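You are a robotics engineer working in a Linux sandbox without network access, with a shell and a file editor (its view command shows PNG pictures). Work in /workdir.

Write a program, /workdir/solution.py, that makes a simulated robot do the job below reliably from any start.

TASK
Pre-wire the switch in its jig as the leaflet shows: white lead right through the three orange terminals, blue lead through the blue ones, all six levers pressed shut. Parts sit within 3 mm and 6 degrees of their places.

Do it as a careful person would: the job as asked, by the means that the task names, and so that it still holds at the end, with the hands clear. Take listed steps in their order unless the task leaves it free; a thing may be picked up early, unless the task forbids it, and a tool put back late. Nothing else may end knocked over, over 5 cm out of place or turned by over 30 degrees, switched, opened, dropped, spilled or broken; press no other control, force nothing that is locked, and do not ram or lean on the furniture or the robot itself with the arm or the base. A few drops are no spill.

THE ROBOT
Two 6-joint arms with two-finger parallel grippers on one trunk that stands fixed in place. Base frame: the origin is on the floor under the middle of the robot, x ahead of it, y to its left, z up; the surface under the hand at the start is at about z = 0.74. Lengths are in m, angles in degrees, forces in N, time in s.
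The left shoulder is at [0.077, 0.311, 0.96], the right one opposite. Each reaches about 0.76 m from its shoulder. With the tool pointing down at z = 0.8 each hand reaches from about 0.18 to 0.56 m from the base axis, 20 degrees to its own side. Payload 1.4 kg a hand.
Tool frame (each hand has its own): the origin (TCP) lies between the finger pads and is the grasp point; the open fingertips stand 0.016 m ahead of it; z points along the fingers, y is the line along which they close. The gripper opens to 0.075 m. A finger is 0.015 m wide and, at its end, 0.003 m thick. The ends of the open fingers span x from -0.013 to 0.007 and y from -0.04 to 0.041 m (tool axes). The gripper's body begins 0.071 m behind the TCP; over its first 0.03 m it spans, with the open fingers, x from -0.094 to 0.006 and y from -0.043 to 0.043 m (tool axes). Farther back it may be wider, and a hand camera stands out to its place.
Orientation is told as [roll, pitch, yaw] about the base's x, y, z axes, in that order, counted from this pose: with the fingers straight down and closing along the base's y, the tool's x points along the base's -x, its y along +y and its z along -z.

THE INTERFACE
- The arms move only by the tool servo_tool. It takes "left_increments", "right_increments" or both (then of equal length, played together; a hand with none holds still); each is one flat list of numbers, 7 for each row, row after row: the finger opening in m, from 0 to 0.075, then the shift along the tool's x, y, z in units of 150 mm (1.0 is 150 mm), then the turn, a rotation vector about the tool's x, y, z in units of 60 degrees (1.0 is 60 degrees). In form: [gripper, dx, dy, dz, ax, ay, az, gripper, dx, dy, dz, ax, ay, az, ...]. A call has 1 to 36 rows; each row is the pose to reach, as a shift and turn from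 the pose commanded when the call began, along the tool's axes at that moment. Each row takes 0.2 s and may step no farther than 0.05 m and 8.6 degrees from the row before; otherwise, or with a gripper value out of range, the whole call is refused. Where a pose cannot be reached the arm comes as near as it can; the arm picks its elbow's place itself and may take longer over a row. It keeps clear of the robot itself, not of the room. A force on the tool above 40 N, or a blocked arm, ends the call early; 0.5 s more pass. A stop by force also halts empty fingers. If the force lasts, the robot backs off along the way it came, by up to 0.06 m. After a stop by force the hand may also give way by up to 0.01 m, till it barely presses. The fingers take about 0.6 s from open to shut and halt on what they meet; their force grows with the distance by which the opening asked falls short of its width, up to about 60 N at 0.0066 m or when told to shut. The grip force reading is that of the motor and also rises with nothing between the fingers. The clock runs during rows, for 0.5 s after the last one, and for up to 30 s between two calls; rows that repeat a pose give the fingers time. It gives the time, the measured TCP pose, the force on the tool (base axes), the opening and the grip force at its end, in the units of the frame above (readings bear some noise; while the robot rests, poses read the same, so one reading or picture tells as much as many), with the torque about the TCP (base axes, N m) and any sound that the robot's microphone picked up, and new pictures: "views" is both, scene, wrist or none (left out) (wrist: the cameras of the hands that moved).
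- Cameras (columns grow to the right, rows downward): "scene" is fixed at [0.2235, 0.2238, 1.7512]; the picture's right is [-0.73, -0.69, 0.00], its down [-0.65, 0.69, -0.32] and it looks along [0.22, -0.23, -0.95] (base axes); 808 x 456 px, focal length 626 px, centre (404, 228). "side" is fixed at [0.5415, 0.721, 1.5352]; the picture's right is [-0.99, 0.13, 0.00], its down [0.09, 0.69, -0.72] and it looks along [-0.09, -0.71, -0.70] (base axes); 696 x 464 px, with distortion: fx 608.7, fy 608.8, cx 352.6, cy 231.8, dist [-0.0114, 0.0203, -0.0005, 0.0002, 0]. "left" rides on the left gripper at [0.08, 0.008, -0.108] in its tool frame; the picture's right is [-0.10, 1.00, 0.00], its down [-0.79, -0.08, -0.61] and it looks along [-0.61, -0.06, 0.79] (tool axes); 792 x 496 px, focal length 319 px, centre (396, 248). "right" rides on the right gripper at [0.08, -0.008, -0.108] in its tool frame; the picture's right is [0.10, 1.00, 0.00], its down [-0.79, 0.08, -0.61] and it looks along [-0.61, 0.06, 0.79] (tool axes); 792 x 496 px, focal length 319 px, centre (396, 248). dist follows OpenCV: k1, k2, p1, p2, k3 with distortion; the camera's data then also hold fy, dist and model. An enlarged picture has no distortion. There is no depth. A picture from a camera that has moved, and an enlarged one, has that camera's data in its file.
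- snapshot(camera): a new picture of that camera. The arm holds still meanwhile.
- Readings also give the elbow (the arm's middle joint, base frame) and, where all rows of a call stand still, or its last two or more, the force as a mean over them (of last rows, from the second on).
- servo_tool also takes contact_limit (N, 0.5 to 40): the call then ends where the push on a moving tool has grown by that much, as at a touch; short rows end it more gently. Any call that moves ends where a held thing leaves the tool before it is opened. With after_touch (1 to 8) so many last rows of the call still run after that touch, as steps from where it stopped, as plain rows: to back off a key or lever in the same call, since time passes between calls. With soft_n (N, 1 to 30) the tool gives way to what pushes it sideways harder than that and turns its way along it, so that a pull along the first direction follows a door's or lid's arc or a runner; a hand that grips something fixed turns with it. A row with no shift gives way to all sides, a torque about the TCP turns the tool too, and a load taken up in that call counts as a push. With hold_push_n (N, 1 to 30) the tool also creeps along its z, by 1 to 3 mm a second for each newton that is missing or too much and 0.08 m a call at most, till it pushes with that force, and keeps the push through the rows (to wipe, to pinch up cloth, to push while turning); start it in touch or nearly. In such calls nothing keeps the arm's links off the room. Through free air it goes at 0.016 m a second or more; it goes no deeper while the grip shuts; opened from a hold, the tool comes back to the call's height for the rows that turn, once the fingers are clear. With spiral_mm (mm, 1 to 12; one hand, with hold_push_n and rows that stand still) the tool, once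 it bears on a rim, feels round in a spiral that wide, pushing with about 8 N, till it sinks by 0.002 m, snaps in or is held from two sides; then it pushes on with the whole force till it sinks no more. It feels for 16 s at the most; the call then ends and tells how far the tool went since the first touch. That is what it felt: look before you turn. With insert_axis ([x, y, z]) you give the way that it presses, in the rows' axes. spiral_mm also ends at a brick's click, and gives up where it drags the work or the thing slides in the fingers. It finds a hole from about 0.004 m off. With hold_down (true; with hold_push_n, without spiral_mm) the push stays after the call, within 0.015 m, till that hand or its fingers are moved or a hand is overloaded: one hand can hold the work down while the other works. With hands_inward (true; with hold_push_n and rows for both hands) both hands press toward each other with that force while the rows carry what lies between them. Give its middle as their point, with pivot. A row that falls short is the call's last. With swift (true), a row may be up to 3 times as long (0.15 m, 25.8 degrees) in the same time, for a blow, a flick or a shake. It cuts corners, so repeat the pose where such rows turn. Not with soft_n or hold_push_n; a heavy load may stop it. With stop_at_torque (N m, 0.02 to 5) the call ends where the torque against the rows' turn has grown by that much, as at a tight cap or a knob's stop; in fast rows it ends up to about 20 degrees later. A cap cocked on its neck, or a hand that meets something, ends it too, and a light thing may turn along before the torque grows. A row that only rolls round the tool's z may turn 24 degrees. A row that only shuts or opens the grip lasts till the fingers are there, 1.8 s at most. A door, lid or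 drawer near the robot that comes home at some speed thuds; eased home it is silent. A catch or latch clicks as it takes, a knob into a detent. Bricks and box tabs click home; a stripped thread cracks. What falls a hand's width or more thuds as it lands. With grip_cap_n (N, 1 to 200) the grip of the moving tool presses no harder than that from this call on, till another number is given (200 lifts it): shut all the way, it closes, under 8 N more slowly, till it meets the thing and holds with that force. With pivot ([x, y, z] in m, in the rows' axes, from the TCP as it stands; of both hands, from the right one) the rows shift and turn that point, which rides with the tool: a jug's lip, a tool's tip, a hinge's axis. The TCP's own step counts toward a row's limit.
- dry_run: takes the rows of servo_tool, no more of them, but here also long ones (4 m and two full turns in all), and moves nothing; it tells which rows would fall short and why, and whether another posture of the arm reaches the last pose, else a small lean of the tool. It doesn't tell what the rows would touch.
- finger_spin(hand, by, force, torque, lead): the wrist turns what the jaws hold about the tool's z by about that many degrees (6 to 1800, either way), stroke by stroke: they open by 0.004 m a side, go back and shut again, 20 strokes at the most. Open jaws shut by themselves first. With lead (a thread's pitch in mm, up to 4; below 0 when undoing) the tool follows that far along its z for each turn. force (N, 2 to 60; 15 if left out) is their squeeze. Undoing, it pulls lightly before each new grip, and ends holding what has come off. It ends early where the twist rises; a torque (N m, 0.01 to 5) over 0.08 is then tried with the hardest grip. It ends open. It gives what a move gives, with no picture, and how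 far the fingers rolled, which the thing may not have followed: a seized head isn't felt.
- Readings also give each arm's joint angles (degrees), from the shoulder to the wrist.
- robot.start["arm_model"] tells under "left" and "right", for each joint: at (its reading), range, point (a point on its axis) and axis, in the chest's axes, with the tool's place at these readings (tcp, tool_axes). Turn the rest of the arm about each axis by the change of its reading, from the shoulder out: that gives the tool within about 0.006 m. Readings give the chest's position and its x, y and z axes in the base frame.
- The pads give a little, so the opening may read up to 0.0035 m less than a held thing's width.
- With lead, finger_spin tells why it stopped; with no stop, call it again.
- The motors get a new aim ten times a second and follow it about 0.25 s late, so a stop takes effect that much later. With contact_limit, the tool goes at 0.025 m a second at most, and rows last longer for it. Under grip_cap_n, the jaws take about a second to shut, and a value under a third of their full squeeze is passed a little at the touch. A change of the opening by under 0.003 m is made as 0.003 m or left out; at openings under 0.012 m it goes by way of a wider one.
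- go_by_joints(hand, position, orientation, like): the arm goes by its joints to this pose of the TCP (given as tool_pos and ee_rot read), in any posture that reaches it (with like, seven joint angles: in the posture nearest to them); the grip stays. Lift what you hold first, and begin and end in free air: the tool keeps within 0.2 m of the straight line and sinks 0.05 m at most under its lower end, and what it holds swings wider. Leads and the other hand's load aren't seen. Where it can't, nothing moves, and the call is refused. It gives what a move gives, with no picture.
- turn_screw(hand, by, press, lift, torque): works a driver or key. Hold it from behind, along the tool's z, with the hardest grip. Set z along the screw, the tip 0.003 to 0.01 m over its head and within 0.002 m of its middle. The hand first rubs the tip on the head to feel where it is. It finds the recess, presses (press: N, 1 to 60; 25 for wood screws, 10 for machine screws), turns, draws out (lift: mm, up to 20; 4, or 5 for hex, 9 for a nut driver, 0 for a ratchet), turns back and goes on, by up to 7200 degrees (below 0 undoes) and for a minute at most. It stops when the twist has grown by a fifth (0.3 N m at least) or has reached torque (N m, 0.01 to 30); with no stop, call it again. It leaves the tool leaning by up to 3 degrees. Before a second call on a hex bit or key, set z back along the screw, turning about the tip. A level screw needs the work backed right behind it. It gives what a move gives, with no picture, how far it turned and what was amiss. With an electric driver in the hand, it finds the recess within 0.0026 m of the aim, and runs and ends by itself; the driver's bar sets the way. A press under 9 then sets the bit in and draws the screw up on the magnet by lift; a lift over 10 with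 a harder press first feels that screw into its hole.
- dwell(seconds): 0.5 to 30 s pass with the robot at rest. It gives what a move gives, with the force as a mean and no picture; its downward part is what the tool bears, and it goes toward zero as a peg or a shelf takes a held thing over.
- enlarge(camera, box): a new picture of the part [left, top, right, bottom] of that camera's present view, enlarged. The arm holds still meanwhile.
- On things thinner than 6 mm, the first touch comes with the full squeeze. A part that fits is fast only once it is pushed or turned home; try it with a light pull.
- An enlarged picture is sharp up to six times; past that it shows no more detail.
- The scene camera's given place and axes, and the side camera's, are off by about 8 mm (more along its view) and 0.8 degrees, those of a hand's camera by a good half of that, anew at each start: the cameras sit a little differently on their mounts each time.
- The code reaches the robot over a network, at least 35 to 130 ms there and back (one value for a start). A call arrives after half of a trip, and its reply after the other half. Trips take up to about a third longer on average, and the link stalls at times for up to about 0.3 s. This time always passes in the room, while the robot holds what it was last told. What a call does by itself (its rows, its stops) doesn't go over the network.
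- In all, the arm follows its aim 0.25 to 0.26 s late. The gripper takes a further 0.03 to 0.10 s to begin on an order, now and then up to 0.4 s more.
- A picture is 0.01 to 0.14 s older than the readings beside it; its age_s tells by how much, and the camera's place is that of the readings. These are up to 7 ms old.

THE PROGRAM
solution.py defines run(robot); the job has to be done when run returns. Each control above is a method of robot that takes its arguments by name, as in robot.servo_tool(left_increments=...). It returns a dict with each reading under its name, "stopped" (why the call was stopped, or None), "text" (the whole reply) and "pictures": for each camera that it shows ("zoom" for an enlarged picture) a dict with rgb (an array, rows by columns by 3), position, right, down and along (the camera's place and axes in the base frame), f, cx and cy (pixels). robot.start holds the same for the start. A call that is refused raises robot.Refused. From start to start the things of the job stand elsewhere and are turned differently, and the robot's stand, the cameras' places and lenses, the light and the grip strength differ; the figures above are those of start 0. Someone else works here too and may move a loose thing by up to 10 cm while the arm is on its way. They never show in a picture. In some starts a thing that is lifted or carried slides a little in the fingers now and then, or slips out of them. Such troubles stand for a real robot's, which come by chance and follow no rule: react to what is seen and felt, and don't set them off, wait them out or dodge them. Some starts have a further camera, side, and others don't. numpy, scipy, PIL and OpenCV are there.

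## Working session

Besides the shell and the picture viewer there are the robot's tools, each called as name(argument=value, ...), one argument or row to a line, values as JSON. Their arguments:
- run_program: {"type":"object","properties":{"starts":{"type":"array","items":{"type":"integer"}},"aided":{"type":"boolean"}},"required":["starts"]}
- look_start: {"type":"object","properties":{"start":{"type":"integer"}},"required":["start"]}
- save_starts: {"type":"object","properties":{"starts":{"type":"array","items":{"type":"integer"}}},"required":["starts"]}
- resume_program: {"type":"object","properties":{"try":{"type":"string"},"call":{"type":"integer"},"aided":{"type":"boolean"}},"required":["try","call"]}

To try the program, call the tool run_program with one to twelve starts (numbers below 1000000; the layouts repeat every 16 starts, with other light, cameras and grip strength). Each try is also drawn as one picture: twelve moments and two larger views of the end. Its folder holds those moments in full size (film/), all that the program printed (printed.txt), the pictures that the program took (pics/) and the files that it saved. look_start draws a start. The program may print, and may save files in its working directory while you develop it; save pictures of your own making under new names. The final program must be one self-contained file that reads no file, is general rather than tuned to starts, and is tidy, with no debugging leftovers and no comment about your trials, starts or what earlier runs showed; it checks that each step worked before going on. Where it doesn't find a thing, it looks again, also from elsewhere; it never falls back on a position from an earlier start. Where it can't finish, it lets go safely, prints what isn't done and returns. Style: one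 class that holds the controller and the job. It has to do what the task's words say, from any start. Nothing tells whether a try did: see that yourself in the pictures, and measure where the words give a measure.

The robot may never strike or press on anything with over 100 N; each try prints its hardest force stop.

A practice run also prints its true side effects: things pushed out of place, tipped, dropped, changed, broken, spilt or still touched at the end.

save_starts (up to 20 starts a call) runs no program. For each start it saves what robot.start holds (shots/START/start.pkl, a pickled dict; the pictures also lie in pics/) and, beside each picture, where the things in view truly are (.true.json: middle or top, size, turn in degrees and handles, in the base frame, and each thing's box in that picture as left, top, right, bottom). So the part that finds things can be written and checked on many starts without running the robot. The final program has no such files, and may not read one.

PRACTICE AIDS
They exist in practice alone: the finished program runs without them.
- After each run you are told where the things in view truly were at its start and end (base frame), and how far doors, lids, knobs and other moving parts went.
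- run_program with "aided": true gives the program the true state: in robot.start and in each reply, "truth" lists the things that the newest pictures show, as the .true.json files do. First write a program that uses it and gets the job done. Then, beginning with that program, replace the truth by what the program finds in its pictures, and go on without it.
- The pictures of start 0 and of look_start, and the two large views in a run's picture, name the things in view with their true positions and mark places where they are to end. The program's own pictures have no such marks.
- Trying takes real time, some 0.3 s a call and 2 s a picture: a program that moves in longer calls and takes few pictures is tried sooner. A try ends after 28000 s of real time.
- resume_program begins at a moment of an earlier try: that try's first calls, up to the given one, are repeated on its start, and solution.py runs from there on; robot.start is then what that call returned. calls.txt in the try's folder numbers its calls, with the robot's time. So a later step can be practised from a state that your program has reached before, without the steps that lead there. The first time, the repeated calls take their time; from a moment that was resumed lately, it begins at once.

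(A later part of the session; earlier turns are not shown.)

View /workdir/runs/027_start0/film.png

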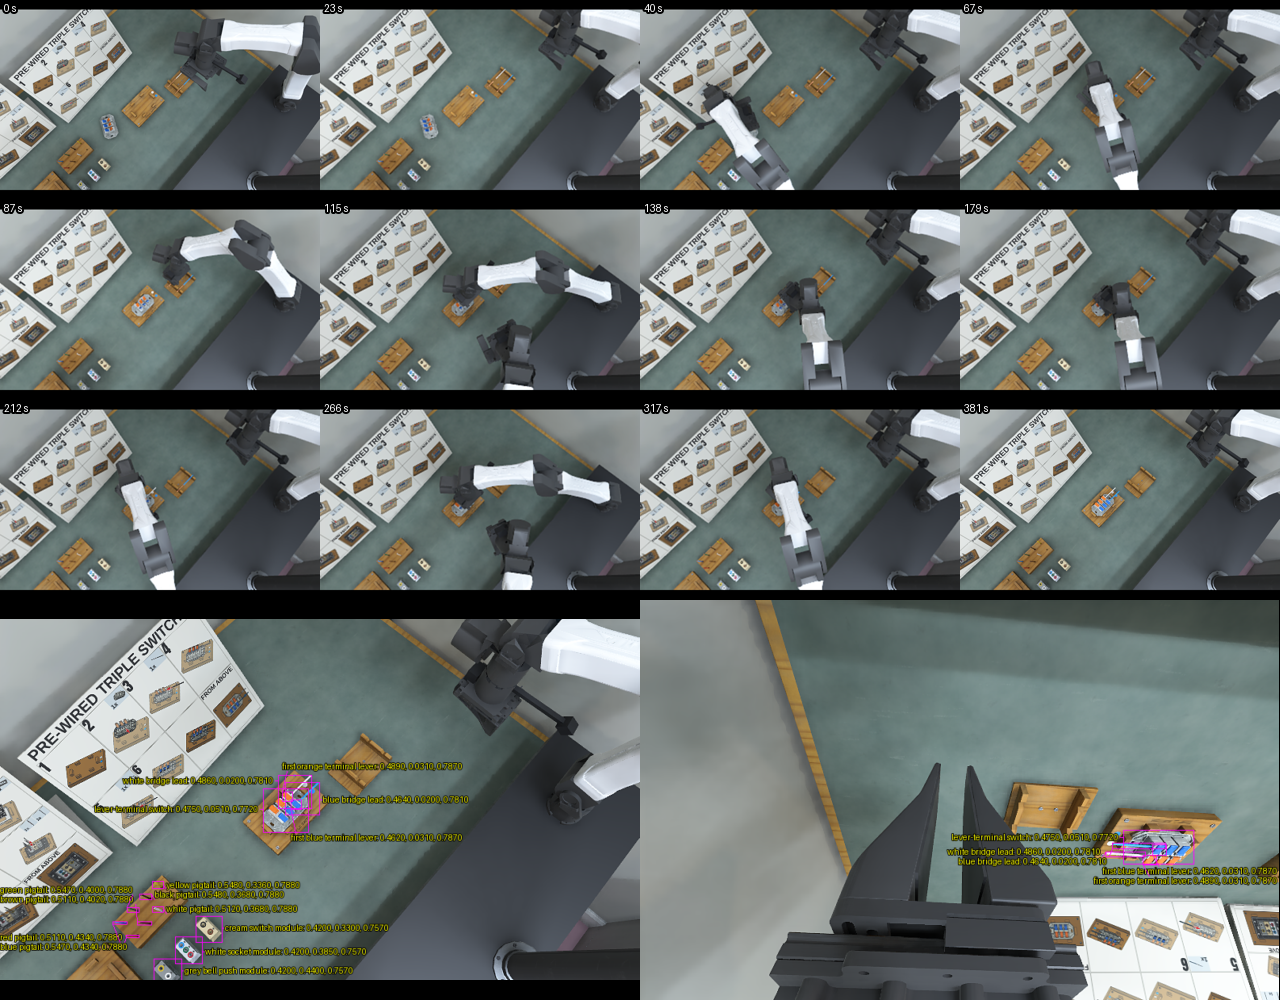

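run_program(
  starts=[4,6,7,8,9,10,11,12,13,14,15,19],
  aided=true,
)

```text
start 4: the program ran to its end; ended at 352 s after 213 calls; force stops 0; side effects: none; picture: runs/028_start4/film.png
truly, at the start (base frame, m): lever-terminal switch middle [0.504, 0.208, 0.754], turned -54.0 degrees; white bridge lead middle [0.502, -0.14, 0.765], turned -90.0 degrees; blue bridge lead middle [0.458, -0.14, 0.765], turned -90.0 degrees; grey bell push module middle [0.47, 0.44, 0.757], turned -90.0 degrees; white socket module middle [0.47, 0.385, 0.757], turned -90.0 degrees; cream switch module middle [0.47, 0.33, 0.757], turned -90.0 degrees; red pigtail middle [0.561, 0.434, 0.788], turned -90.0 degrees; brown pigtail middle [0.562, 0.402, 0.788], turned -90.0 degrees; white pigtail middle [0.562, 0.368, 0.788], turned -90.0 degrees; blue pigtail middle [0.597, 0.433, 0.788], turned -90.0 degrees; third blue terminal lever middle [0.485, 0.218, 0.776], turned to 60.0 degrees (shut 0.0, open 60.0); green pigtail middle [0.597, 0.4, 0.788], turned -90.0 degrees; third orange terminal lever middle [0.5, 0.229, 0.776], turned to 60.0 degrees (shut 0.0, open 60.0); black pigtail middle [0.598, 0.368, 0.788], turned -90.0 degrees; second blue terminal lever middle [0.496, 0.202, 0.776], turned to 60.0 degrees (shut 0.0, open 60.0); yellow pigtail middle [0.598, 0.336, 0.788], turned -90.0 degrees
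truly, at the end (base frame, m): lever-terminal switch middle [0.525, 0.051, 0.772], turned -90.0 degrees; white bridge lead middle [0.536, 0.02, 0.781], turned -92.0 degrees; blue bridge lead middle [0.514, 0.02, 0.781], turned -90.0 degrees; grey bell push module middle [0.47, 0.44, 0.757], turned -90.0 degrees; white socket module middle [0.47, 0.385, 0.757], turned -90.0 degrees; cream switch module middle [0.47, 0.33, 0.757], turned -90.0 degrees; red pigtail middle [0.561, 0.434, 0.788], turned -90.0 degrees; brown pigtail middle [0.562, 0.402, 0.788], turned -90.0 degrees; white pigtail middle [0.562, 0.368, 0.788], turned -90.0 degrees; blue pigtail middle [0.597, 0.433, 0.788], turned -90.0 degrees; green pigtail middle [0.597, 0.4, 0.788], turned -90.0 degrees; black pigtail middle [0.598, 0.368, 0.788], turned -90.0 degrees; yellow pigtail middle [0.598, 0.336, 0.788], turned -90.0 degrees; white face plate middle [0.49, 0.755, 0.757], turned -90.0 degrees; first blue terminal lever middle [0.512, 0.031, 0.787], turned to 0.0 degrees (shut 0.0, open 60.0)
truly, parts that move: third blue terminal lever turns from 0 (shut) to 60 (open) degrees: 60 at the start, 0 to 60 on the way, 0 at the end; third orange terminal lever turns from 0 (shut) to 60 (open) degrees: 60 at the start, 0 to 60 on the way, 0 at the end; second blue terminal lever turns from 0 (shut) to 60 (open) degrees: 60 at the start, 0 to 60 on the way, 0 at the end; second orange terminal lever turns from 0 (shut) to 60 (open) degrees: 60 at the start, 0 to 60 on the way, -0 at the end; first blue terminal lever turns from 0 (shut) to 60 (open) degrees: 60 at the start, 0 to 60 on the way, 0 at the end; first orange terminal lever turns from 0 (shut) to 60 (open) degrees: 60 at the start, 0 to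 60 on the way, -0 at the end

start 6: the program ran to its end; ended at 9 s after 29 calls; force stops 0; side effects: none; picture: runs/028_start6/film.png
truly, at the start (base frame, m): lever-terminal switch middle [0.568, 0.193, 0.754], turned 163.0 degrees; white bridge lead middle [0.502, -0.19, 0.765], turned -90.0 degrees; blue bridge lead middle [0.458, -0.19, 0.765], turned -90.0 degrees; grey bell push module middle [0.47, 0.39, 0.757], turned -90.0 degrees; white socket module middle [0.47, 0.335, 0.757], turned -90.0 degrees; cream switch module middle [0.47, 0.28, 0.757], turned -90.0 degrees; red pigtail middle [0.561, 0.384, 0.788], turned -90.0 degrees; brown pigtail middle [0.562, 0.352, 0.788], turned -90.0 degrees; white pigtail middle [0.562, 0.318, 0.788], turned -90.0 degrees; blue pigtail middle [0.597, 0.383, 0.788], turned -90.0 degrees; green pigtail middle [0.597, 0.35, 0.788], turned -90.0 degrees; black pigtail middle [0.598, 0.318, 0.788], turned -90.0 degrees; yellow pigtail middle [0.598, 0.286, 0.788], turned -90.0 degrees; white face plate middle [0.49, 0.705, 0.757], turned -90.0 degrees; first blue terminal lever middle [0.552, 0.207, 0.776], turned to 60.0 degrees (shut 0.0, open 60.0); first orange terminal lever middle [0.546, 0.189, 0.776], turned to 60.0 degrees (shut 0.0, open 60.0)
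truly, at the end (base frame, m): lever-terminal switch middle [0.568, 0.193, 0.754], turned 163.0 degrees; white bridge lead middle [0.502, -0.19, 0.765], turned -90.0 degrees; blue bridge lead middle [0.458, -0.19, 0.765], turned -90.0 degrees; grey bell push module middle [0.47, 0.39, 0.757], turned -90.0 degrees; white socket module middle [0.47, 0.335, 0.757], turned -90.0 degrees; cream switch module middle [0.47, 0.28, 0.757], turned -90.0 degrees; red pigtail middle [0.561, 0.384, 0.788], turned -90.0 degrees; brown pigtail middle [0.562, 0.352, 0.788], turned -90.0 degrees; white pigtail middle [0.562, 0.318, 0.788], turned -90.0 degrees; blue pigtail middle [0.597, 0.383, 0.788], turned -90.0 degrees; green pigtail middle [0.597, 0.35, 0.788], turned -90.0 degrees; white face plate middle [0.49, 0.705, 0.757], turned -90.0 degrees; black pigtail middle [0.598, 0.318, 0.788], turned -90.0 degrees; yellow pigtail middle [0.598, 0.286, 0.788], turned -90.0 degrees; first blue terminal lever middle [0.552, 0.207, 0.776], turned to 60.0 degrees (shut 0.0, open 60.0); first orange terminal lever middle [0.546, 0.189, 0.776], turned to 60.0 degrees (shut 0.0, open 60.0)
truly, parts that move: first blue terminal lever turns from 0 (shut) to 60 (open) degrees: 60 at the start, 60 to 60 on the way, 60 at the end; first orange terminal lever turns from 0 (shut) to 60 (open) degrees: 60 at the start, 60 to 60 on the way, 60 at the end
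Mishap: 0.0751 is not a number from 0 to 0.075
Mishap: 0.0751 is not a number from 0 to 0.075
Mishap: 0.0751 is not a number from 0 to 0.075
Mishap: 0.0751 is not a number from 0 to 0.075
Mishap: 0.0751 is not a number from 0 to 0.075
Mishap: 0.0751 is not a number from 0 to 0.075
Mishap: 0.0751 is not a number from 0 to 0.075
Mishap: 0.0751 is not a number from 0 to 0.075
Mishap: 0.0751 is not a number from 0 to 0.075
Mishap: 0.0751 is not a number from 0 to 0.075
Mishap: 0.0751 is not a number from 0 to 0.075
Mishap: 0.0751 is not a number from 0 to 0.075
Mishap: 0.0751 is not a number from 0 to 0.075
Mishap: 0.0751 is not a number from 0 to 0.075
Mishap: 0.0751 is not a number from 0 to 0.075
Mishap: 0.0751 is not a number from 0 to 0.075
Mishap: 0.0751 is not a number from 0 to 0.075
Mishap: 0.0751 is not a number from 0 to 0.075
Mishap: 0.0751 is not a number from 0 to 0.075
Mishap: 0.0751 is not a number from 0 to 0.075
Mishap: 0.0751 is not a number from 0 to 0.075
Mishap: 0.0751 is not a number from 0 to 0.075
Mishap: 0.0751 is not a number from 0 to 0.075
Mishap: 0.0751 is not a number from 0 to 0.075
Mishap: 0.0751 is not a number from 0 to 0.075
Not done: seat the switch in the jig
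Not done: thread the white lead
Not done: shut the levers on the white lead
Not done: thread the blue lead
Not done: shut the levers on the blue lead

start 7: the program ran to its end; ended at 384 s after 230 calls; force stops 0; side effects: none; picture: runs/028_start7/film.png
truly, at the start (base frame, m): lever-terminal switch middle [0.509, 0.111, 0.754], turned 69.0 degrees; white bridge lead middle [0.502, -0.24, 0.765], turned -90.0 degrees; blue bridge lead middle [0.458, -0.24, 0.765], turned -90.0 degrees; grey bell push module middle [0.47, 0.34, 0.757], turned -90.0 degrees; white socket module middle [0.47, 0.285, 0.757], turned -90.0 degrees; red pigtail middle [0.561, 0.334, 0.788], turned -90.0 degrees; cream switch module middle [0.47, 0.23, 0.757], turned -90.0 degrees; brown pigtail middle [0.562, 0.302, 0.788], turned -90.0 degrees; white pigtail middle [0.562, 0.268, 0.788], turned -90.0 degrees; blue pigtail middle [0.597, 0.333, 0.788], turned -90.0 degrees; green pigtail middle [0.597, 0.3, 0.788], turned -90.0 degrees; white face plate middle [0.49, 0.655, 0.757], turned -90.0 degrees; black pigtail middle [0.598, 0.268, 0.788], turned -90.0 degrees; yellow pigtail middle [0.598, 0.236, 0.788], turned -90.0 degrees; first orange terminal lever middle [0.507, 0.133, 0.776], turned to 60.0 degrees (shut 0.0, open 60.0); triple switch leaflet middle [0.734, -0.179, 0.873], turned -98.0 degrees
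truly, at the end (base frame, m): lever-terminal switch middle [0.525, -0.05, 0.772], turned -90.0 degrees; white bridge lead middle [0.536, -0.081, 0.781], turned -90.0 degrees; blue bridge lead middle [0.513, -0.082, 0.781], turned -90.0 degrees; grey bell push module middle [0.47, 0.34, 0.757], turned -90.0 degrees; white socket module middle [0.47, 0.285, 0.757], turned -90.0 degrees; white face plate middle [0.49, 0.655, 0.757], turned -90.0 degrees; cream switch module middle [0.47, 0.23, 0.757], turned -90.0 degrees; red pigtail middle [0.561, 0.334, 0.788], turned -90.0 degrees; first blue terminal lever middle [0.511, -0.07, 0.787], turned to 0.0 degrees (shut 0.0, open 60.0); brown pigtail middle [0.562, 0.302, 0.788], turned -90.0 degrees; second blue terminal lever middle [0.511, -0.051, 0.787], turned to 0.0 degrees (shut 0.0, open 60.0); first orange terminal lever middle [0.538, -0.07, 0.787], turned to -0.0 degrees (shut 0.0, open 60.0); third blue terminal lever middle [0.511, -0.031, 0.787], turned to 0.0 degrees (shut 0.0, open 60.0); white pigtail middle [0.562, 0.268, 0.788], turned -90.0 degrees; blue pigtail middle [0.597, 0.333, 0.788], turned -90.0 degrees; second orange terminal lever middle [0.538, -0.05, 0.787], turned to -0.0 degrees (shut 0.0, open 60.0)
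truly, parts that move: first orange terminal lever turns from 0 (shut) to 60 (open) degrees: 60 at the start, 0 to 60 on the way, -0 at the end; third orange terminal lever turns from 0 (shut) to 60 (open) degrees: 60 at the start, 0 to 60 on the way, 0 at the end; third blue terminal lever turns from 0 (shut) to 60 (open) degrees: 60 at the start, 0 to 60 on the way, 0 at the end; second blue terminal lever turns from 0 (shut) to 60 (open) degrees: 60 at the start, 0 to 60 on the way, 0 at the end; second orange terminal lever turns from 0 (shut) to 60 (open) degrees: 60 at the start, 0 to 60 on the way, -0 at the end; first blue terminal lever turns from 0 (shut) to 60 (open) degrees: 60 at the start, 0 to 60 on the way, 0 at the end

start 8: the program ran to its end; ended at 399 s after 239 calls; force stops 0; side effects: none; picture: runs/028_start8/film.png
truly, at the start (base frame, m): lever-terminal switch middle [0.496, 0.293, 0.754], turned 73.0 degrees; white bridge lead middle [0.502, -0.09, 0.765], turned -90.0 degrees; blue bridge lead middle [0.458, -0.09, 0.765], turned -90.0 degrees; third orange terminal lever middle [0.482, 0.277, 0.776], turned to 60.0 degrees (shut 0.0, open 60.0); second orange terminal lever middle [0.487, 0.296, 0.776], turned to 60.0 degrees (shut 0.0, open 60.0); third blue terminal lever middle [0.5, 0.272, 0.776], turned to 60.0 degrees (shut 0.0, open 60.0); second blue terminal lever middle [0.505, 0.29, 0.776], turned to 60.0 degrees (shut 0.0, open 60.0); first orange terminal lever middle [0.493, 0.315, 0.776], turned to 60.0 degrees (shut 0.0, open 60.0); first blue terminal lever middle [0.511, 0.309, 0.776], turned to 60.0 degrees (shut 0.0, open 60.0); cream switch module middle [0.47, 0.38, 0.757], turned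 -90.0 degrees; white socket module middle [0.47, 0.435, 0.757], turned -90.0 degrees; white pigtail middle [0.562, 0.418, 0.788], turned -90.0 degrees; yellow pigtail middle [0.598, 0.386, 0.788], turned -90.0 degrees; brown pigtail middle [0.562, 0.452, 0.788], turned -90.0 degrees; grey bell push module middle [0.47, 0.49, 0.757], turned -90.0 degrees; black pigtail middle [0.598, 0.418, 0.788], turned -90.0 degrees
truly, at the end (base frame, m): lever-terminal switch middle [0.526, 0.1, 0.772], turned -90.0 degrees; white bridge lead middle [0.537, 0.069, 0.781], turned -90.0 degrees; blue bridge lead middle [0.515, 0.066, 0.781], turned -90.0 degrees; white socket module middle [0.47, 0.435, 0.757], turned -90.0 degrees; grey bell push module middle [0.47, 0.49, 0.757], turned -90.0 degrees; cream switch module middle [0.47, 0.38, 0.757], turned -90.0 degrees; brown pigtail middle [0.562, 0.452, 0.788], turned -90.0 degrees; red pigtail middle [0.561, 0.484, 0.788], turned -90.0 degrees; white pigtail middle [0.562, 0.418, 0.788], turned -90.0 degrees; green pigtail middle [0.597, 0.45, 0.788], turned -90.0 degrees; blue pigtail middle [0.597, 0.483, 0.788], turned -90.0 degrees; black pigtail middle [0.598, 0.418, 0.788], turned -90.0 degrees; yellow pigtail middle [0.598, 0.386, 0.788], turned -90.0 degrees; third blue terminal lever middle [0.512, 0.12, 0.787], turned to 0.0 degrees (shut 0.0, open 60.0)
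truly, parts that move: third orange terminal lever turns from 0 (shut) to 60 (open) degrees: 60 at the start, 0 to 60 on the way, 0 at the end; second orange terminal lever turns from 0 (shut) to 60 (open) degrees: 60 at the start, 0 to 60 on the way, -0 at the end; third blue terminal lever turns from 0 (shut) to 60 (open) degrees: 60 at the start, 0 to 60 on the way, 0 at the end; second blue terminal lever turns from 0 (shut) to 60 (open) degrees: 60 at the start, 0 to 60 on the way, 0 at the end; first orange terminal lever turns from 0 (shut) to 60 (open) degrees: 60 at the start, 0 to 60 on the way, -0 at the end; first blue terminal lever turns from 0 (shut) to 60 (open) degrees: 60 at the start, 0 to 60 on the way, 0 at the end

start 9: the program ran to its end; ended at 362 s after 213 calls; force stops 0; side effects: none; picture: runs/028_start9/film.png
truly, at the start (base frame, m): lever-terminal switch middle [0.502, 0.3, 0.754], turned 178.0 degrees; white bridge lead middle [0.452, -0.09, 0.765], turned -90.0 degrees; blue bridge lead middle [0.408, -0.09, 0.765], turned -90.0 degrees; grey bell push module middle [0.42, 0.49, 0.757], turned -90.0 degrees; white socket module middle [0.42, 0.435, 0.757], turned -90.0 degrees; cream switch module middle [0.42, 0.38, 0.757], turned -90.0 degrees; red pigtail middle [0.511, 0.484, 0.788], turned -90.0 degrees; brown pigtail middle [0.512, 0.452, 0.788], turned -90.0 degrees; white pigtail middle [0.512, 0.418, 0.788], turned -90.0 degrees; first blue terminal lever middle [0.482, 0.31, 0.776], turned to 60.0 degrees (shut 0.0, open 60.0); blue pigtail middle [0.547, 0.483, 0.788], turned -90.0 degrees; green pigtail middle [0.547, 0.45, 0.788], turned -90.0 degrees; first orange terminal lever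 middle [0.482, 0.291, 0.776], turned to 60.0 degrees (shut 0.0, open 60.0); black pigtail middle [0.548, 0.418, 0.788], turned -90.0 degrees; second blue terminal lever middle [0.502, 0.309, 0.776], turned to 60.0 degrees (shut 0.0, open 60.0); yellow pigtail middle [0.548, 0.386, 0.788], turned -90.0 degrees
truly, at the end (base frame, m): lever-terminal switch middle [0.475, 0.1, 0.772], turned -91.0 degrees; white bridge lead middle [0.486, 0.07, 0.781], turned -90.0 degrees; blue bridge lead middle [0.464, 0.07, 0.781], turned -91.0 degrees; white socket module middle [0.42, 0.435, 0.757], turned -90.0 degrees; grey bell push module middle [0.42, 0.49, 0.757], turned -90.0 degrees; cream switch module middle [0.42, 0.38, 0.757], turned -90.0 degrees; brown pigtail middle [0.512, 0.452, 0.788], turned -90.0 degrees; white pigtail middle [0.512, 0.418, 0.788], turned -90.0 degrees; red pigtail middle [0.511, 0.484, 0.788], turned -90.0 degrees; green pigtail middle [0.547, 0.45, 0.788], turned -90.0 degrees; black pigtail middle [0.548, 0.418, 0.788], turned -90.0 degrees; blue pigtail middle [0.547, 0.483, 0.788], turned -90.0 degrees; yellow pigtail middle [0.548, 0.386, 0.788], turned -90.0 degrees; third blue terminal lever middle [0.461, 0.12, 0.787], turned to 0.3 degrees (shut 0.0, open 60.0); third orange terminal lever middle [0.489, 0.12, 0.787], turned to 0.0 degrees (shut 0.0, open 60.0); second blue terminal lever middle [0.461, 0.101, 0.787], turned to 0.0 degrees (shut 0.0, open 60.0)
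truly, parts that move: first blue terminal lever turns from 0 (shut) to 60 (open) degrees: 60 at the start, 0 to 60 on the way, 0 at the end; first orange terminal lever turns from 0 (shut) to 60 (open) degrees: 60 at the start, 0 to 60 on the way, -0 at the end; second blue terminal lever turns from 0 (shut) to 60 (open) degrees: 60 at the start, 0 to 60 on the way, 0 at the end; second orange terminal lever turns from 0 (shut) to 60 (open) degrees: 60 at the start, 0 to 60 on the way, -0 at the end; third orange terminal lever turns from 0 (shut) to 60 (open) degrees: 60 at the start, 0 to 60 on the way, 0 at the end; third blue terminal lever turns from 0 (shut) to 60 (open) degrees: 60 at the start, 0 to 60 on the way, 0.3 at the end

start 10: the program ran to its end; ended at 849 s after 454 calls; force stops 0; side effects: none; picture: runs/028_start10/film.png
truly, at the start (base frame, m): lever-terminal switch middle [0.56, 0.191, 0.754], turned -117.0 degrees; white bridge lead middle [0.452, -0.19, 0.765], turned -90.0 degrees; blue bridge lead middle [0.408, -0.19, 0.765], turned -90.0 degrees; grey bell push module middle [0.42, 0.39, 0.757], turned -90.0 degrees; white socket module middle [0.42, 0.335, 0.757], turned -90.0 degrees; red pigtail middle [0.511, 0.384, 0.788], turned -90.0 degrees; cream switch module middle [0.42, 0.28, 0.757], turned -90.0 degrees; brown pigtail middle [0.512, 0.352, 0.788], turned -90.0 degrees; white pigtail middle [0.512, 0.318, 0.788], turned -90.0 degrees; blue pigtail middle [0.547, 0.384, 0.788], turned -90.0 degrees; green pigtail middle [0.547, 0.35, 0.788], turned -90.0 degrees; black pigtail middle [0.548, 0.318, 0.788], turned -90.0 degrees; yellow pigtail middle [0.548, 0.286, 0.788], turned -90.0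 degrees; white face plate middle [0.44, 0.705, 0.757], turned -90.0 degrees; triple switch leaflet middle [0.676, -0.122, 0.873], turned -87.0 degrees; third blue terminal lever middle [0.56, 0.213, 0.776], turned to 60.0 degrees (shut 0.0, open 60.0)
truly, at the end (base frame, m): lever-terminal switch middle [0.475, 0.0, 0.772], turned -91.0 degrees; white bridge lead middle [0.486, -0.031, 0.781], turned -90.0 degrees; blue bridge lead middle [0.463, -0.03, 0.78], turned -92.0 degrees; grey bell push module middle [0.42, 0.39, 0.757], turned -90.0 degrees; white socket module middle [0.42, 0.335, 0.757], turned -90.0 degrees; cream switch module middle [0.42, 0.28, 0.757], turned -90.0 degrees; red pigtail middle [0.511, 0.384, 0.788], turned -90.0 degrees; brown pigtail middle [0.512, 0.352, 0.788], turned -90.0 degrees; white pigtail middle [0.512, 0.318, 0.788], turned -90.0 degrees; blue pigtail middle [0.547, 0.384, 0.788], turned -90.0 degrees; green pigtail middle [0.547, 0.35, 0.788], turned -90.0 degrees; black pigtail middle [0.548, 0.318, 0.788], turned -90.0 degrees; white face plate middle [0.44, 0.705, 0.757], turned -90.0 degrees; first blue terminal lever middle [0.465, -0.019, 0.794], turned to 60.0 degrees (shut 0.0, open 60.0); yellow pigtail middle [0.548, 0.286, 0.788], turned -90.0 degrees; second blue terminal lever middle [0.465, 0.0, 0.794], turned to 60.0 degrees (shut 0.0, open 60.0)
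truly, parts that move: third blue terminal lever turns from 0 (shut) to 60 (open) degrees: 60 at the start, 60 to 60 on the way, 60 at the end; second blue terminal lever turns from 0 (shut) to 60 (open) degrees: 60 at the start, 60 to 60 on the way, 60 at the end; first blue terminal lever turns from 0 (shut) to 60 (open) degrees: 60 at the start, 60 to 60 on the way, 60 at the end; first orange terminal lever turns from 0 (shut) to 60 (open) degrees: 60 at the start, 0 to 60 on the way, -0 at the end; second orange terminal lever turns from 0 (shut) to 60 (open) degrees: 60 at the start, 0 to 60 on the way, -0 at the end; third orange terminal lever turns from 0 (shut) to 60 (open) degrees: 60 at the start, 0 to 60 on the way, 0.1 at the end
Mishap: the right hand fell short of its path
Mishap: the right hand fell short of its path
Mishap: the right hand fell short of its path
Mishap: the right hand fell short of its path
Mishap: the right hand fell short of its path
Mishap: the right hand fell short of its path
Mishap: the fingers got no hold of the blue
Mishap: the blue lead cannot be seen in the hand
Mishap: the blue is not where it was put
Mishap: the fingers got no hold of the switch
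Mishap: a shut lever bars the way of the white lead
Mishap: the white is nowhere to be seen
Mishap: the white is nowhere to be seen
Mishap: the white is nowhere to be seen
Not done: thread the white lead
Not done: thread the blue lead
Not done: shut the levers on the blue lead

start 11: the program ran to its end; ended at 402 s after 228 calls; force stops 0; side effects: none; picture: runs/028_start11/film.png
truly, at the start (base frame, m): lever-terminal switch middle [0.395, 0.198, 0.754], turned 13.0 degrees; white bridge lead middle [0.452, -0.19, 0.765], turned -90.0 degrees; blue bridge lead middle [0.408, -0.19, 0.765], turned -90.0 degrees; third blue terminal lever middle [0.378, 0.184, 0.776], turned to 60.0 degrees (shut 0.0, open 60.0); second blue terminal lever middle [0.397, 0.188, 0.776], turned to 60.0 degrees (shut 0.0, open 60.0); third orange terminal lever middle [0.374, 0.203, 0.776], turned to 60.0 degrees (shut 0.0, open 60.0); second orange terminal lever middle [0.393, 0.207, 0.776], turned to 60.0 degrees (shut 0.0, open 60.0); first blue terminal lever middle [0.416, 0.193, 0.776], turned to 60.0 degrees (shut 0.0, open 60.0); first orange terminal lever middle [0.412, 0.211, 0.776], turned to 60.0 degrees (shut 0.0, open 60.0); cream switch module middle [0.42, 0.28, 0.757], turned -90.0 degrees; white socket module middle [0.42, 0.335, 0.757], turned -90.0 degrees; white pigtail middle [0.512, 0.318, 0.788], turned -90.0 degrees; yellow pigtail middle [0.548, 0.286, 0.788], turned -90.0 degrees; black pigtail middle [0.548, 0.318, 0.788], turned -90.0 degrees; brown pigtail middle [0.512, 0.352, 0.788], turned -90.0 degrees; grey bell push module middle [0.42, 0.39, 0.757], turned -90.0 degrees
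truly, at the end (base frame, m): lever-terminal switch middle [0.474, 0.001, 0.772], turned -90.0 degrees; white bridge lead middle [0.485, -0.03, 0.781], turned -91.0 degrees; blue bridge lead middle [0.463, -0.03, 0.781], turned -91.0 degrees; grey bell push module middle [0.42, 0.39, 0.757], turned -90.0 degrees; white socket module middle [0.42, 0.335, 0.757], turned -90.0 degrees; cream switch module middle [0.42, 0.28, 0.757], turned -90.0 degrees; red pigtail middle [0.511, 0.384, 0.788], turned -90.0 degrees; brown pigtail middle [0.512, 0.352, 0.788], turned -90.0 degrees; white pigtail middle [0.512, 0.318, 0.788], turned -90.0 degrees; blue pigtail middle [0.547, 0.383, 0.788], turned -90.0 degrees; green pigtail middle [0.547, 0.35, 0.788], turned -90.0 degrees; black pigtail middle [0.548, 0.318, 0.788], turned -90.0 degrees; first blue terminal lever middle [0.461, -0.019, 0.787], turned to 0.0 degrees (shut 0.0, open 60.0); white face plate middle [0.44, 0.705, 0.757], turned -90.0 degrees; yellow pigtail middle [0.548, 0.286, 0.788], turned -90.0 degrees; second blue terminal lever middle [0.461, 0.001, 0.787], turned to 0.0 degrees (shut 0.0, open 60.0)
truly, parts that move: third blue terminal lever turns from 0 (shut) to 60 (open) degrees: 60 at the start, 0 to 60 on the way, 0.1 at the end; second blue terminal lever turns from 0 (shut) to 60 (open) degrees: 60 at the start, 0 to 60 on the way, 0 at the end; third orange terminal lever turns from 0 (shut) to 60 (open) degrees: 60 at the start, 0 to 60 on the way, 0 at the end; second orange terminal lever turns from 0 (shut) to 60 (open) degrees: 60 at the start, 0 to 60 on the way, -0 at the end; first blue terminal lever turns from 0 (shut) to 60 (open) degrees: 60 at the start, 0 to 60 on the way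, 0 at the end; first orange terminal lever turns from 0 (shut) to 60 (open) degrees: 60 at the start, 0 to 60 on the way, -0 at the end

start 12: the program ran to its end; ended at 370 s after 221 calls; force stops 0; side effects: none; picture: runs/028_start12/film.png
truly, at the start (base frame, m): lever-terminal switch middle [0.46, 0.137, 0.754], turned 90.0 degrees; white bridge lead middle [0.452, -0.24, 0.765], turned -90.0 degrees; blue bridge lead middle [0.408, -0.24, 0.765], turned -90.0 degrees; grey bell push module middle [0.42, 0.34, 0.757], turned -90.0 degrees; white socket module middle [0.42, 0.285, 0.757], turned -90.0 degrees; red pigtail middle [0.511, 0.334, 0.788], turned -90.0 degrees; brown pigtail middle [0.512, 0.302, 0.788], turned -90.0 degrees; cream switch module middle [0.42, 0.23, 0.757], turned -90.0 degrees; white pigtail middle [0.512, 0.268, 0.788], turned -90.0 degrees; blue pigtail middle [0.547, 0.333, 0.788], turned -90.0 degrees; green pigtail middle [0.547, 0.3, 0.788], turned -90.0 degrees; black pigtail middle [0.548, 0.268, 0.788], turned -90.0 degrees; first orange terminal lever middle [0.45, 0.156, 0.776], turned to 60.0 degrees (shut 0.0, open 60.0); yellow pigtail middle [0.548, 0.236, 0.788], turned -90.0 degrees; white face plate middle [0.44, 0.655, 0.757], turned -90.0 degrees; first blue terminal lever middle [0.469, 0.156, 0.776], turned to 60.0 degrees (shut 0.0, open 60.0)
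truly, at the end (base frame, m): lever-terminal switch middle [0.476, -0.051, 0.772], turned -90.0 degrees; white bridge lead middle [0.486, -0.081, 0.781], turned -91.0 degrees; blue bridge lead middle [0.464, -0.081, 0.781], turned -91.0 degrees; grey bell push module middle [0.42, 0.34, 0.757], turned -90.0 degrees; white socket module middle [0.42, 0.285, 0.757], turned -90.0 degrees; red pigtail middle [0.511, 0.334, 0.788], turned -90.0 degrees; first blue terminal lever middle [0.462, -0.07, 0.787], turned to 0.0 degrees (shut 0.0, open 60.0); white face plate middle [0.44, 0.655, 0.757], turned -90.0 degrees; cream switch module middle [0.42, 0.23, 0.757], turned -90.0 degrees; brown pigtail middle [0.512, 0.302, 0.788], turned -90.0 degrees; second blue terminal lever middle [0.462, -0.051, 0.787], turned to 0.0 degrees (shut 0.0, open 60.0); first orange terminal lever middle [0.489, -0.07, 0.787], turned to -0.0 degrees (shut 0.0, open 60.0); white pigtail middle [0.512, 0.268, 0.788], turned -90.0 degrees; blue pigtail middle [0.547, 0.333, 0.788], turned -90.0 degrees; third blue terminal lever middle [0.462, -0.031, 0.787], turned to 0.0 degrees (shut 0.0, open 60.0); second orange terminal lever middle [0.489, -0.051, 0.787], turned to -0.0 degrees (shut 0.0, open 60.0)
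truly, parts that move: first orange terminal lever turns from 0 (shut) to 60 (open) degrees: 60 at the start, 0 to 60 on the way, -0 at the end; first blue terminal lever turns from 0 (shut) to 60 (open) degrees: 60 at the start, 0 to 60 on the way, 0 at the end; third orange terminal lever turns from 0 (shut) to 60 (open) degrees: 60 at the start, 0 to 60 on the way, 0 at the end; third blue terminal lever turns from 0 (shut) to 60 (open) degrees: 60 at the start, 0 to 60 on the way, 0 at the end; second orange terminal lever turns from 0 (shut) to 60 (open) degrees: 60 at the start, 0 to 60 on the way, -0 at the end; second blue terminal lever turns from 0 (shut) to 60 (open) degrees: 60 at the start, 0 to 60 on the way, 0 at the end
Mishap: stopped in row 8 (left hand): the held thing left the tool; the commanded pose is now the measured one

start 13: the program ran to its end; ended at 323 s after 192 calls; force stops 0; side effects: none; picture: runs/028_start13/film.png
truly, at the start (base frame, m): lever-terminal switch middle [0.453, 0.077, 0.754], turned -141.0 degrees; white bridge lead middle [0.502, -0.24, 0.765], turned -90.0 degrees; blue bridge lead middle [0.458, -0.24, 0.765], turned -90.0 degrees; grey bell push module middle [0.47, 0.34, 0.757], turned -90.0 degrees; white socket module middle [0.47, 0.285, 0.757], turned -90.0 degrees; cream switch module middle [0.47, 0.23, 0.757], turned -90.0 degrees; red pigtail middle [0.561, 0.334, 0.788], turned -90.0 degrees; brown pigtail middle [0.562, 0.302, 0.788], turned -90.0 degrees; white pigtail middle [0.562, 0.268, 0.788], turned -90.0 degrees; blue pigtail middle [0.597, 0.333, 0.788], turned -90.0 degrees; green pigtail middle [0.597, 0.3, 0.788], turned -90.0 degrees; white face plate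 middle [0.49, 0.655, 0.757], turned -90.0 degrees; black pigtail middle [0.598, 0.268, 0.788], turned -90.0 degrees; yellow pigtail middle [0.598, 0.236, 0.788], turned -90.0 degrees; third blue terminal lever middle [0.462, 0.097, 0.776], turned to 60.0 degrees (shut 0.0, open 60.0); second blue terminal lever middle [0.447, 0.084, 0.776], turned to 60.0 degrees (shut 0.0, open 60.0)
truly, at the end (base frame, m): lever-terminal switch middle [0.525, -0.05, 0.772], turned -90.0 degrees; white bridge lead middle [0.536, -0.08, 0.781], turned -90.0 degrees; blue bridge lead middle [0.515, -0.081, 0.781], turned -90.0 degrees; grey bell push module middle [0.47, 0.34, 0.757], turned -90.0 degrees; white socket module middle [0.47, 0.285, 0.757], turned -90.0 degrees; cream switch module middle [0.47, 0.23, 0.757], turned -90.0 degrees; first blue terminal lever middle [0.512, -0.069, 0.787], turned to 0.0 degrees (shut 0.0, open 60.0); white face plate middle [0.49, 0.655, 0.757], turned -90.0 degrees; red pigtail middle [0.561, 0.334, 0.788], turned -90.0 degrees; second blue terminal lever middle [0.512, -0.05, 0.787], turned to 0.0 degrees (shut 0.0, open 60.0); brown pigtail middle [0.562, 0.302, 0.788], turned -90.0 degrees; first orange terminal lever middle [0.539, -0.069, 0.787], turned to -0.0 degrees (shut 0.0, open 60.0); third blue terminal lever middle [0.512, -0.03, 0.787], turned to 0.0 degrees (shut 0.0, open 60.0); second orange terminal lever middle [0.539, -0.05, 0.787], turned to -0.0 degrees (shut 0.0, open 60.0); white pigtail middle [0.562, 0.268, 0.788], turned -90.0 degrees; blue pigtail middle [0.597, 0.333, 0.788], turned -90.0 degrees
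truly, parts that move: third blue terminal lever turns from 0 (shut) to 60 (open) degrees: 60 at the start, 0 to 60 on the way, 0 at the end; second blue terminal lever turns from 0 (shut) to 60 (open) degrees: 60 at the start, 0 to 60 on the way, 0 at the end; first orange terminal lever turns from 0 (shut) to 60 (open) degrees: 60 at the start, 0 to 60 on the way, -0 at the end; first blue terminal lever turns from 0 (shut) to 60 (open) degrees: 60 at the start, 0 to 60 on the way, 0 at the end; second orange terminal lever turns from 0 (shut) to 60 (open) degrees: 60 at the start, 0 to 60 on the way, -0 at the end; third orange terminal lever turns from 0 (shut) to 60 (open) degrees: 60 at the start, 0 to 60 on the way, -0 at the end

start 14: the program ran to its end; ended at 8 s after 29 calls; force stops 0; side effects: none; picture: runs/028_start14/film.png
truly, at the start (base frame, m): lever-terminal switch middle [0.451, 0.183, 0.754], turned 111.0 degrees; white bridge lead middle [0.452, -0.19, 0.765], turned -90.0 degrees; blue bridge lead middle [0.408, -0.19, 0.765], turned -90.0 degrees; grey bell push module middle [0.42, 0.39, 0.757], turned -90.0 degrees; white socket module middle [0.42, 0.335, 0.757], turned -90.0 degrees; red pigtail middle [0.511, 0.384, 0.788], turned -90.0 degrees; cream switch module middle [0.42, 0.28, 0.757], turned -90.0 degrees; brown pigtail middle [0.512, 0.352, 0.788], turned -90.0 degrees; white pigtail middle [0.512, 0.318, 0.788], turned -90.0 degrees; blue pigtail middle [0.547, 0.383, 0.788], turned -90.0 degrees; green pigtail middle [0.547, 0.35, 0.788], turned -90.0 degrees; first orange terminal lever middle [0.435, 0.197, 0.776], turned to 60.0 degrees (shut 0.0, open 60.0); black pigtail middle [0.548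, 0.318, 0.788], turned -90.0 degrees; first blue terminal lever middle [0.453, 0.204, 0.776], turned to 60.0 degrees (shut 0.0, open 60.0); yellow pigtail middle [0.548, 0.286, 0.788], turned -90.0 degrees; second orange terminal lever middle [0.442, 0.179, 0.776], turned to 60.0 degrees (shut 0.0, open 60.0)
truly, at the end (base frame, m): lever-terminal switch middle [0.451, 0.183, 0.754], turned 111.0 degrees; white bridge lead middle [0.452, -0.19, 0.765], turned -90.0 degrees; blue bridge lead middle [0.408, -0.19, 0.765], turned -90.0 degrees; grey bell push module middle [0.42, 0.39, 0.757], turned -90.0 degrees; white socket module middle [0.42, 0.335, 0.757], turned -90.0 degrees; cream switch module middle [0.42, 0.28, 0.757], turned -90.0 degrees; red pigtail middle [0.511, 0.384, 0.788], turned -90.0 degrees; brown pigtail middle [0.512, 0.352, 0.788], turned -90.0 degrees; white pigtail middle [0.512, 0.318, 0.788], turned -90.0 degrees; blue pigtail middle [0.547, 0.383, 0.788], turned -90.0 degrees; green pigtail middle [0.547, 0.35, 0.788], turned -90.0 degrees; first orange terminal lever middle [0.435, 0.197, 0.776], turned to 60.0 degrees (shut 0.0, open 60.0); first blue terminal lever middle [0.453, 0.204, 0.776], turned to 60.0 degrees (shut 0.0, open 60.0); black pigtail middle [0.548, 0.318, 0.788], turned -90.0 degrees; white face plate middle [0.44, 0.705, 0.757], turned -90.0 degrees; second orange terminal lever middle [0.442, 0.179, 0.776], turned to 60.0 degrees (shut 0.0, open 60.0)
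truly, parts that move: first orange terminal lever turns from 0 (shut) to 60 (open) degrees: 60 at the start, 60 to 60 on the way, 60 at the end; first blue terminal lever turns from 0 (shut) to 60 (open) degrees: 60 at the start, 60 to 60 on the way, 60 at the end; second orange terminal lever turns from 0 (shut) to 60 (open) degrees: 60 at the start, 60 to 60 on the way, 60 at the end
Mishap: 0.0751 is not a number from 0 to 0.075
Mishap: 0.0751 is not a number from 0 to 0.075
Mishap: 0.0751 is not a number from 0 to 0.075
Mishap: 0.0751 is not a number from 0 to 0.075
Mishap: 0.0751 is not a number from 0 to 0.075
Mishap: 0.0751 is not a number from 0 to 0.075
Mishap: 0.0751 is not a number from 0 to 0.075
Mishap: 0.0751 is not a number from 0 to 0.075
Mishap: 0.0751 is not a number from 0 to 0.075
Mishap: 0.0751 is not a number from 0 to 0.075
Mishap: 0.0751 is not a number from 0 to 0.075
Mishap: 0.0751 is not a number from 0 to 0.075
Mishap: 0.0751 is not a number from 0 to 0.075
Mishap: 0.0751 is not a number from 0 to 0.075
Mishap: 0.0751 is not a number from 0 to 0.075
Mishap: 0.0751 is not a number from 0 to 0.075
Mishap: 0.0751 is not a number from 0 to 0.075
Mishap: 0.0751 is not a number from 0 to 0.075
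Mishap: 0.0751 is not a number from 0 to 0.075
Mishap: 0.0751 is not a number from 0 to 0.075
Mishap: 0.0751 is not a number from 0 to 0.075
Mishap: 0.0751 is not a number from 0 to 0.075
Mishap: 0.0751 is not a number from 0 to 0.075
Mishap: 0.0751 is not a number from 0 to 0.075
Mishap: 0.0751 is not a number from 0 to 0.075
Not done: seat the switch in the jig
Not done: thread the white lead
Not done: shut the levers on the white lead
Not done: thread the blue lead
Not done: shut the levers on the blue lead

start 15: the program ran to its end; ended at 420 s after 246 calls; force stops 0; side effects: none; picture: runs/028_start15/film.png
truly, at the start (base frame, m): lever-terminal switch middle [0.505, 0.173, 0.754], turned -124.0 degrees; white bridge lead middle [0.502, -0.19, 0.765], turned -90.0 degrees; blue bridge lead middle [0.458, -0.19, 0.765], turned -90.0 degrees; grey bell push module middle [0.47, 0.39, 0.757], turned -90.0 degrees; white socket module middle [0.47, 0.335, 0.757], turned -90.0 degrees; cream switch module middle [0.47, 0.28, 0.757], turned -90.0 degrees; red pigtail middle [0.561, 0.384, 0.788], turned -90.0 degrees; brown pigtail middle [0.562, 0.352, 0.788], turned -90.0 degrees; white pigtail middle [0.562, 0.318, 0.788], turned -90.0 degrees; blue pigtail middle [0.597, 0.383, 0.788], turned -90.0 degrees; green pigtail middle [0.597, 0.35, 0.788], turned -90.0 degrees; third blue terminal lever middle [0.509, 0.195, 0.776], turned to 60.0 degrees (shut 0.0, open 60.0); black pigtail middle [0.598, 0.318, 0.788], turned -90.0 degrees; second blue terminal lever middle [0.498, 0.179, 0.776], turned to 60.0 degrees (shut 0.0, open 60.0); first blue terminal lever middle [0.487, 0.163, 0.776], turned to 60.0 degrees (shut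 0.0, open 60.0); yellow pigtail middle [0.598, 0.286, 0.788], turned -90.0 degrees
truly, at the end (base frame, m): lever-terminal switch middle [0.525, 0.001, 0.772], turned -90.0 degrees; white bridge lead middle [0.535, -0.03, 0.781], turned -90.0 degrees; blue bridge lead middle [0.514, -0.03, 0.781], turned -90.0 degrees; grey bell push module middle [0.47, 0.39, 0.757], turned -90.0 degrees; white socket module middle [0.47, 0.335, 0.757], turned -90.0 degrees; cream switch module middle [0.47, 0.28, 0.757], turned -90.0 degrees; red pigtail middle [0.561, 0.384, 0.788], turned -90.0 degrees; brown pigtail middle [0.562, 0.352, 0.788], turned -90.0 degrees; white pigtail middle [0.562, 0.318, 0.788], turned -90.0 degrees; blue pigtail middle [0.597, 0.383, 0.788], turned -90.0 degrees; green pigtail middle [0.597, 0.35, 0.788], turned -90.0 degrees; white face plate middle [0.49, 0.705, 0.757], turned -90.0 degrees; first blue terminal lever middle [0.511, -0.019, 0.787], turned to 0.0 degrees (shut 0.0, open 60.0); black pigtail middle [0.598, 0.318, 0.788], turned -90.0 degrees; second blue terminal lever middle [0.511, 0.001, 0.787], turned to 0.0 degrees (shut 0.0, open 60.0); yellow pigtail middle [0.598, 0.286, 0.788], turned -90.0 degrees
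truly, parts that move: third blue terminal lever turns from 0 (shut) to 60 (open) degrees: 60 at the start, 0 to 60 on the way, 0.2 at the end; second blue terminal lever turns from 0 (shut) to 60 (open) degrees: 60 at the start, 0 to 60 on the way, 0 at the end; first blue terminal lever turns from 0 (shut) to 60 (open) degrees: 60 at the start, 0 to 60 on the way, 0 at the end; first orange terminal lever turns from 0 (shut) to 60 (open) degrees: 60 at the start, 0 to 60 on the way, -0 at the end; second orange terminal lever turns from 0 (shut) to 60 (open) degrees: 60 at the start, 0 to 60 on the way, -0 at the end; third orange terminal lever turns from 0 (shut) to 60 (open) degrees: 60 at the start, 0 to 60 on the way, 0 at the end

start 19: the program ran to its end; ended at 363 s after 211 calls; force stops 0; side effects: none; picture: runs/028_start19/film.png
truly, at the start (base frame, m): lever-terminal switch middle [0.497, 0.184, 0.754], turned -147.0 degrees; white bridge lead middle [0.502, -0.19, 0.765], turned -90.0 degrees; blue bridge lead middle [0.458, -0.19, 0.765], turned -90.0 degrees; grey bell push module middle [0.47, 0.39, 0.757], turned -90.0 degrees; white socket module middle [0.47, 0.335, 0.757], turned -90.0 degrees; cream switch module middle [0.47, 0.28, 0.757], turned -90.0 degrees; red pigtail middle [0.561, 0.384, 0.788], turned -90.0 degrees; brown pigtail middle [0.562, 0.352, 0.788], turned -90.0 degrees; white pigtail middle [0.562, 0.318, 0.788], turned -90.0 degrees; blue pigtail middle [0.597, 0.383, 0.788], turned -90.0 degrees; first blue terminal lever middle [0.475, 0.182, 0.776], turned to 60.0 degrees (shut 0.0, open 60.0); green pigtail middle [0.597, 0.35, 0.788], turned -90.0 degrees; second blue terminal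 lever middle [0.492, 0.192, 0.776], turned to 60.0 degrees (shut 0.0, open 60.0); third blue terminal lever middle [0.508, 0.203, 0.776], turned to 60.0 degrees (shut 0.0, open 60.0); black pigtail middle [0.598, 0.318, 0.788], turned -90.0 degrees; first orange terminal lever middle [0.486, 0.166, 0.776], turned to 60.0 degrees (shut 0.0, open 60.0)
truly, at the end (base frame, m): lever-terminal switch middle [0.525, 0.0, 0.772], turned -89.0 degrees; white bridge lead middle [0.536, -0.032, 0.781], turned -89.0 degrees; blue bridge lead middle [0.514, -0.031, 0.781], turned -90.0 degrees; grey bell push module middle [0.47, 0.39, 0.757], turned -90.0 degrees; white socket module middle [0.47, 0.335, 0.757], turned -90.0 degrees; cream switch module middle [0.47, 0.28, 0.757], turned -90.0 degrees; red pigtail middle [0.561, 0.384, 0.788], turned -90.0 degrees; brown pigtail middle [0.562, 0.352, 0.788], turned -90.0 degrees; white pigtail middle [0.562, 0.318, 0.788], turned -90.0 degrees; blue pigtail middle [0.597, 0.383, 0.788], turned -90.0 degrees; green pigtail middle [0.597, 0.35, 0.788], turned -90.0 degrees; white face plate middle [0.49, 0.705, 0.757], turned -90.0 degrees; first blue terminal lever middle [0.511, -0.02, 0.787], turned to 0.0 degrees (shut 0.0, open 60.0); black pigtail middle [0.598, 0.318, 0.788], turned -90.0 degrees; second blue terminal lever middle [0.511, -0.001, 0.787], turned to 0.0 degrees (shut 0.0, open 60.0); yellow pigtail middle [0.598, 0.286, 0.788], turned -90.0 degrees
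truly, parts that move: first blue terminal lever turns from 0 (shut) to 60 (open) degrees: 60 at the start, 0 to 60 on the way, 0 at the end; second blue terminal lever turns from 0 (shut) to 60 (open) degrees: 60 at the start, 0 to 60 on the way, 0 at the end; third blue terminal lever turns from 0 (shut) to 60 (open) degrees: 60 at the start, 0 to 60 on the way, 0 at the end; first orange terminal lever turns from 0 (shut) to 60 (open) degrees: 60 at the start, 0 to 60 on the way, -0 at the end; second orange terminal lever turns from 0 (shut) to 60 (open) degrees: 60 at the start, 0 to 60 on the way, 0 at the end; third orange terminal lever turns from 0 (shut) to 60 (open) degrees: 60 at the start, 59.8 to 60 on the way, 60 at the end
```

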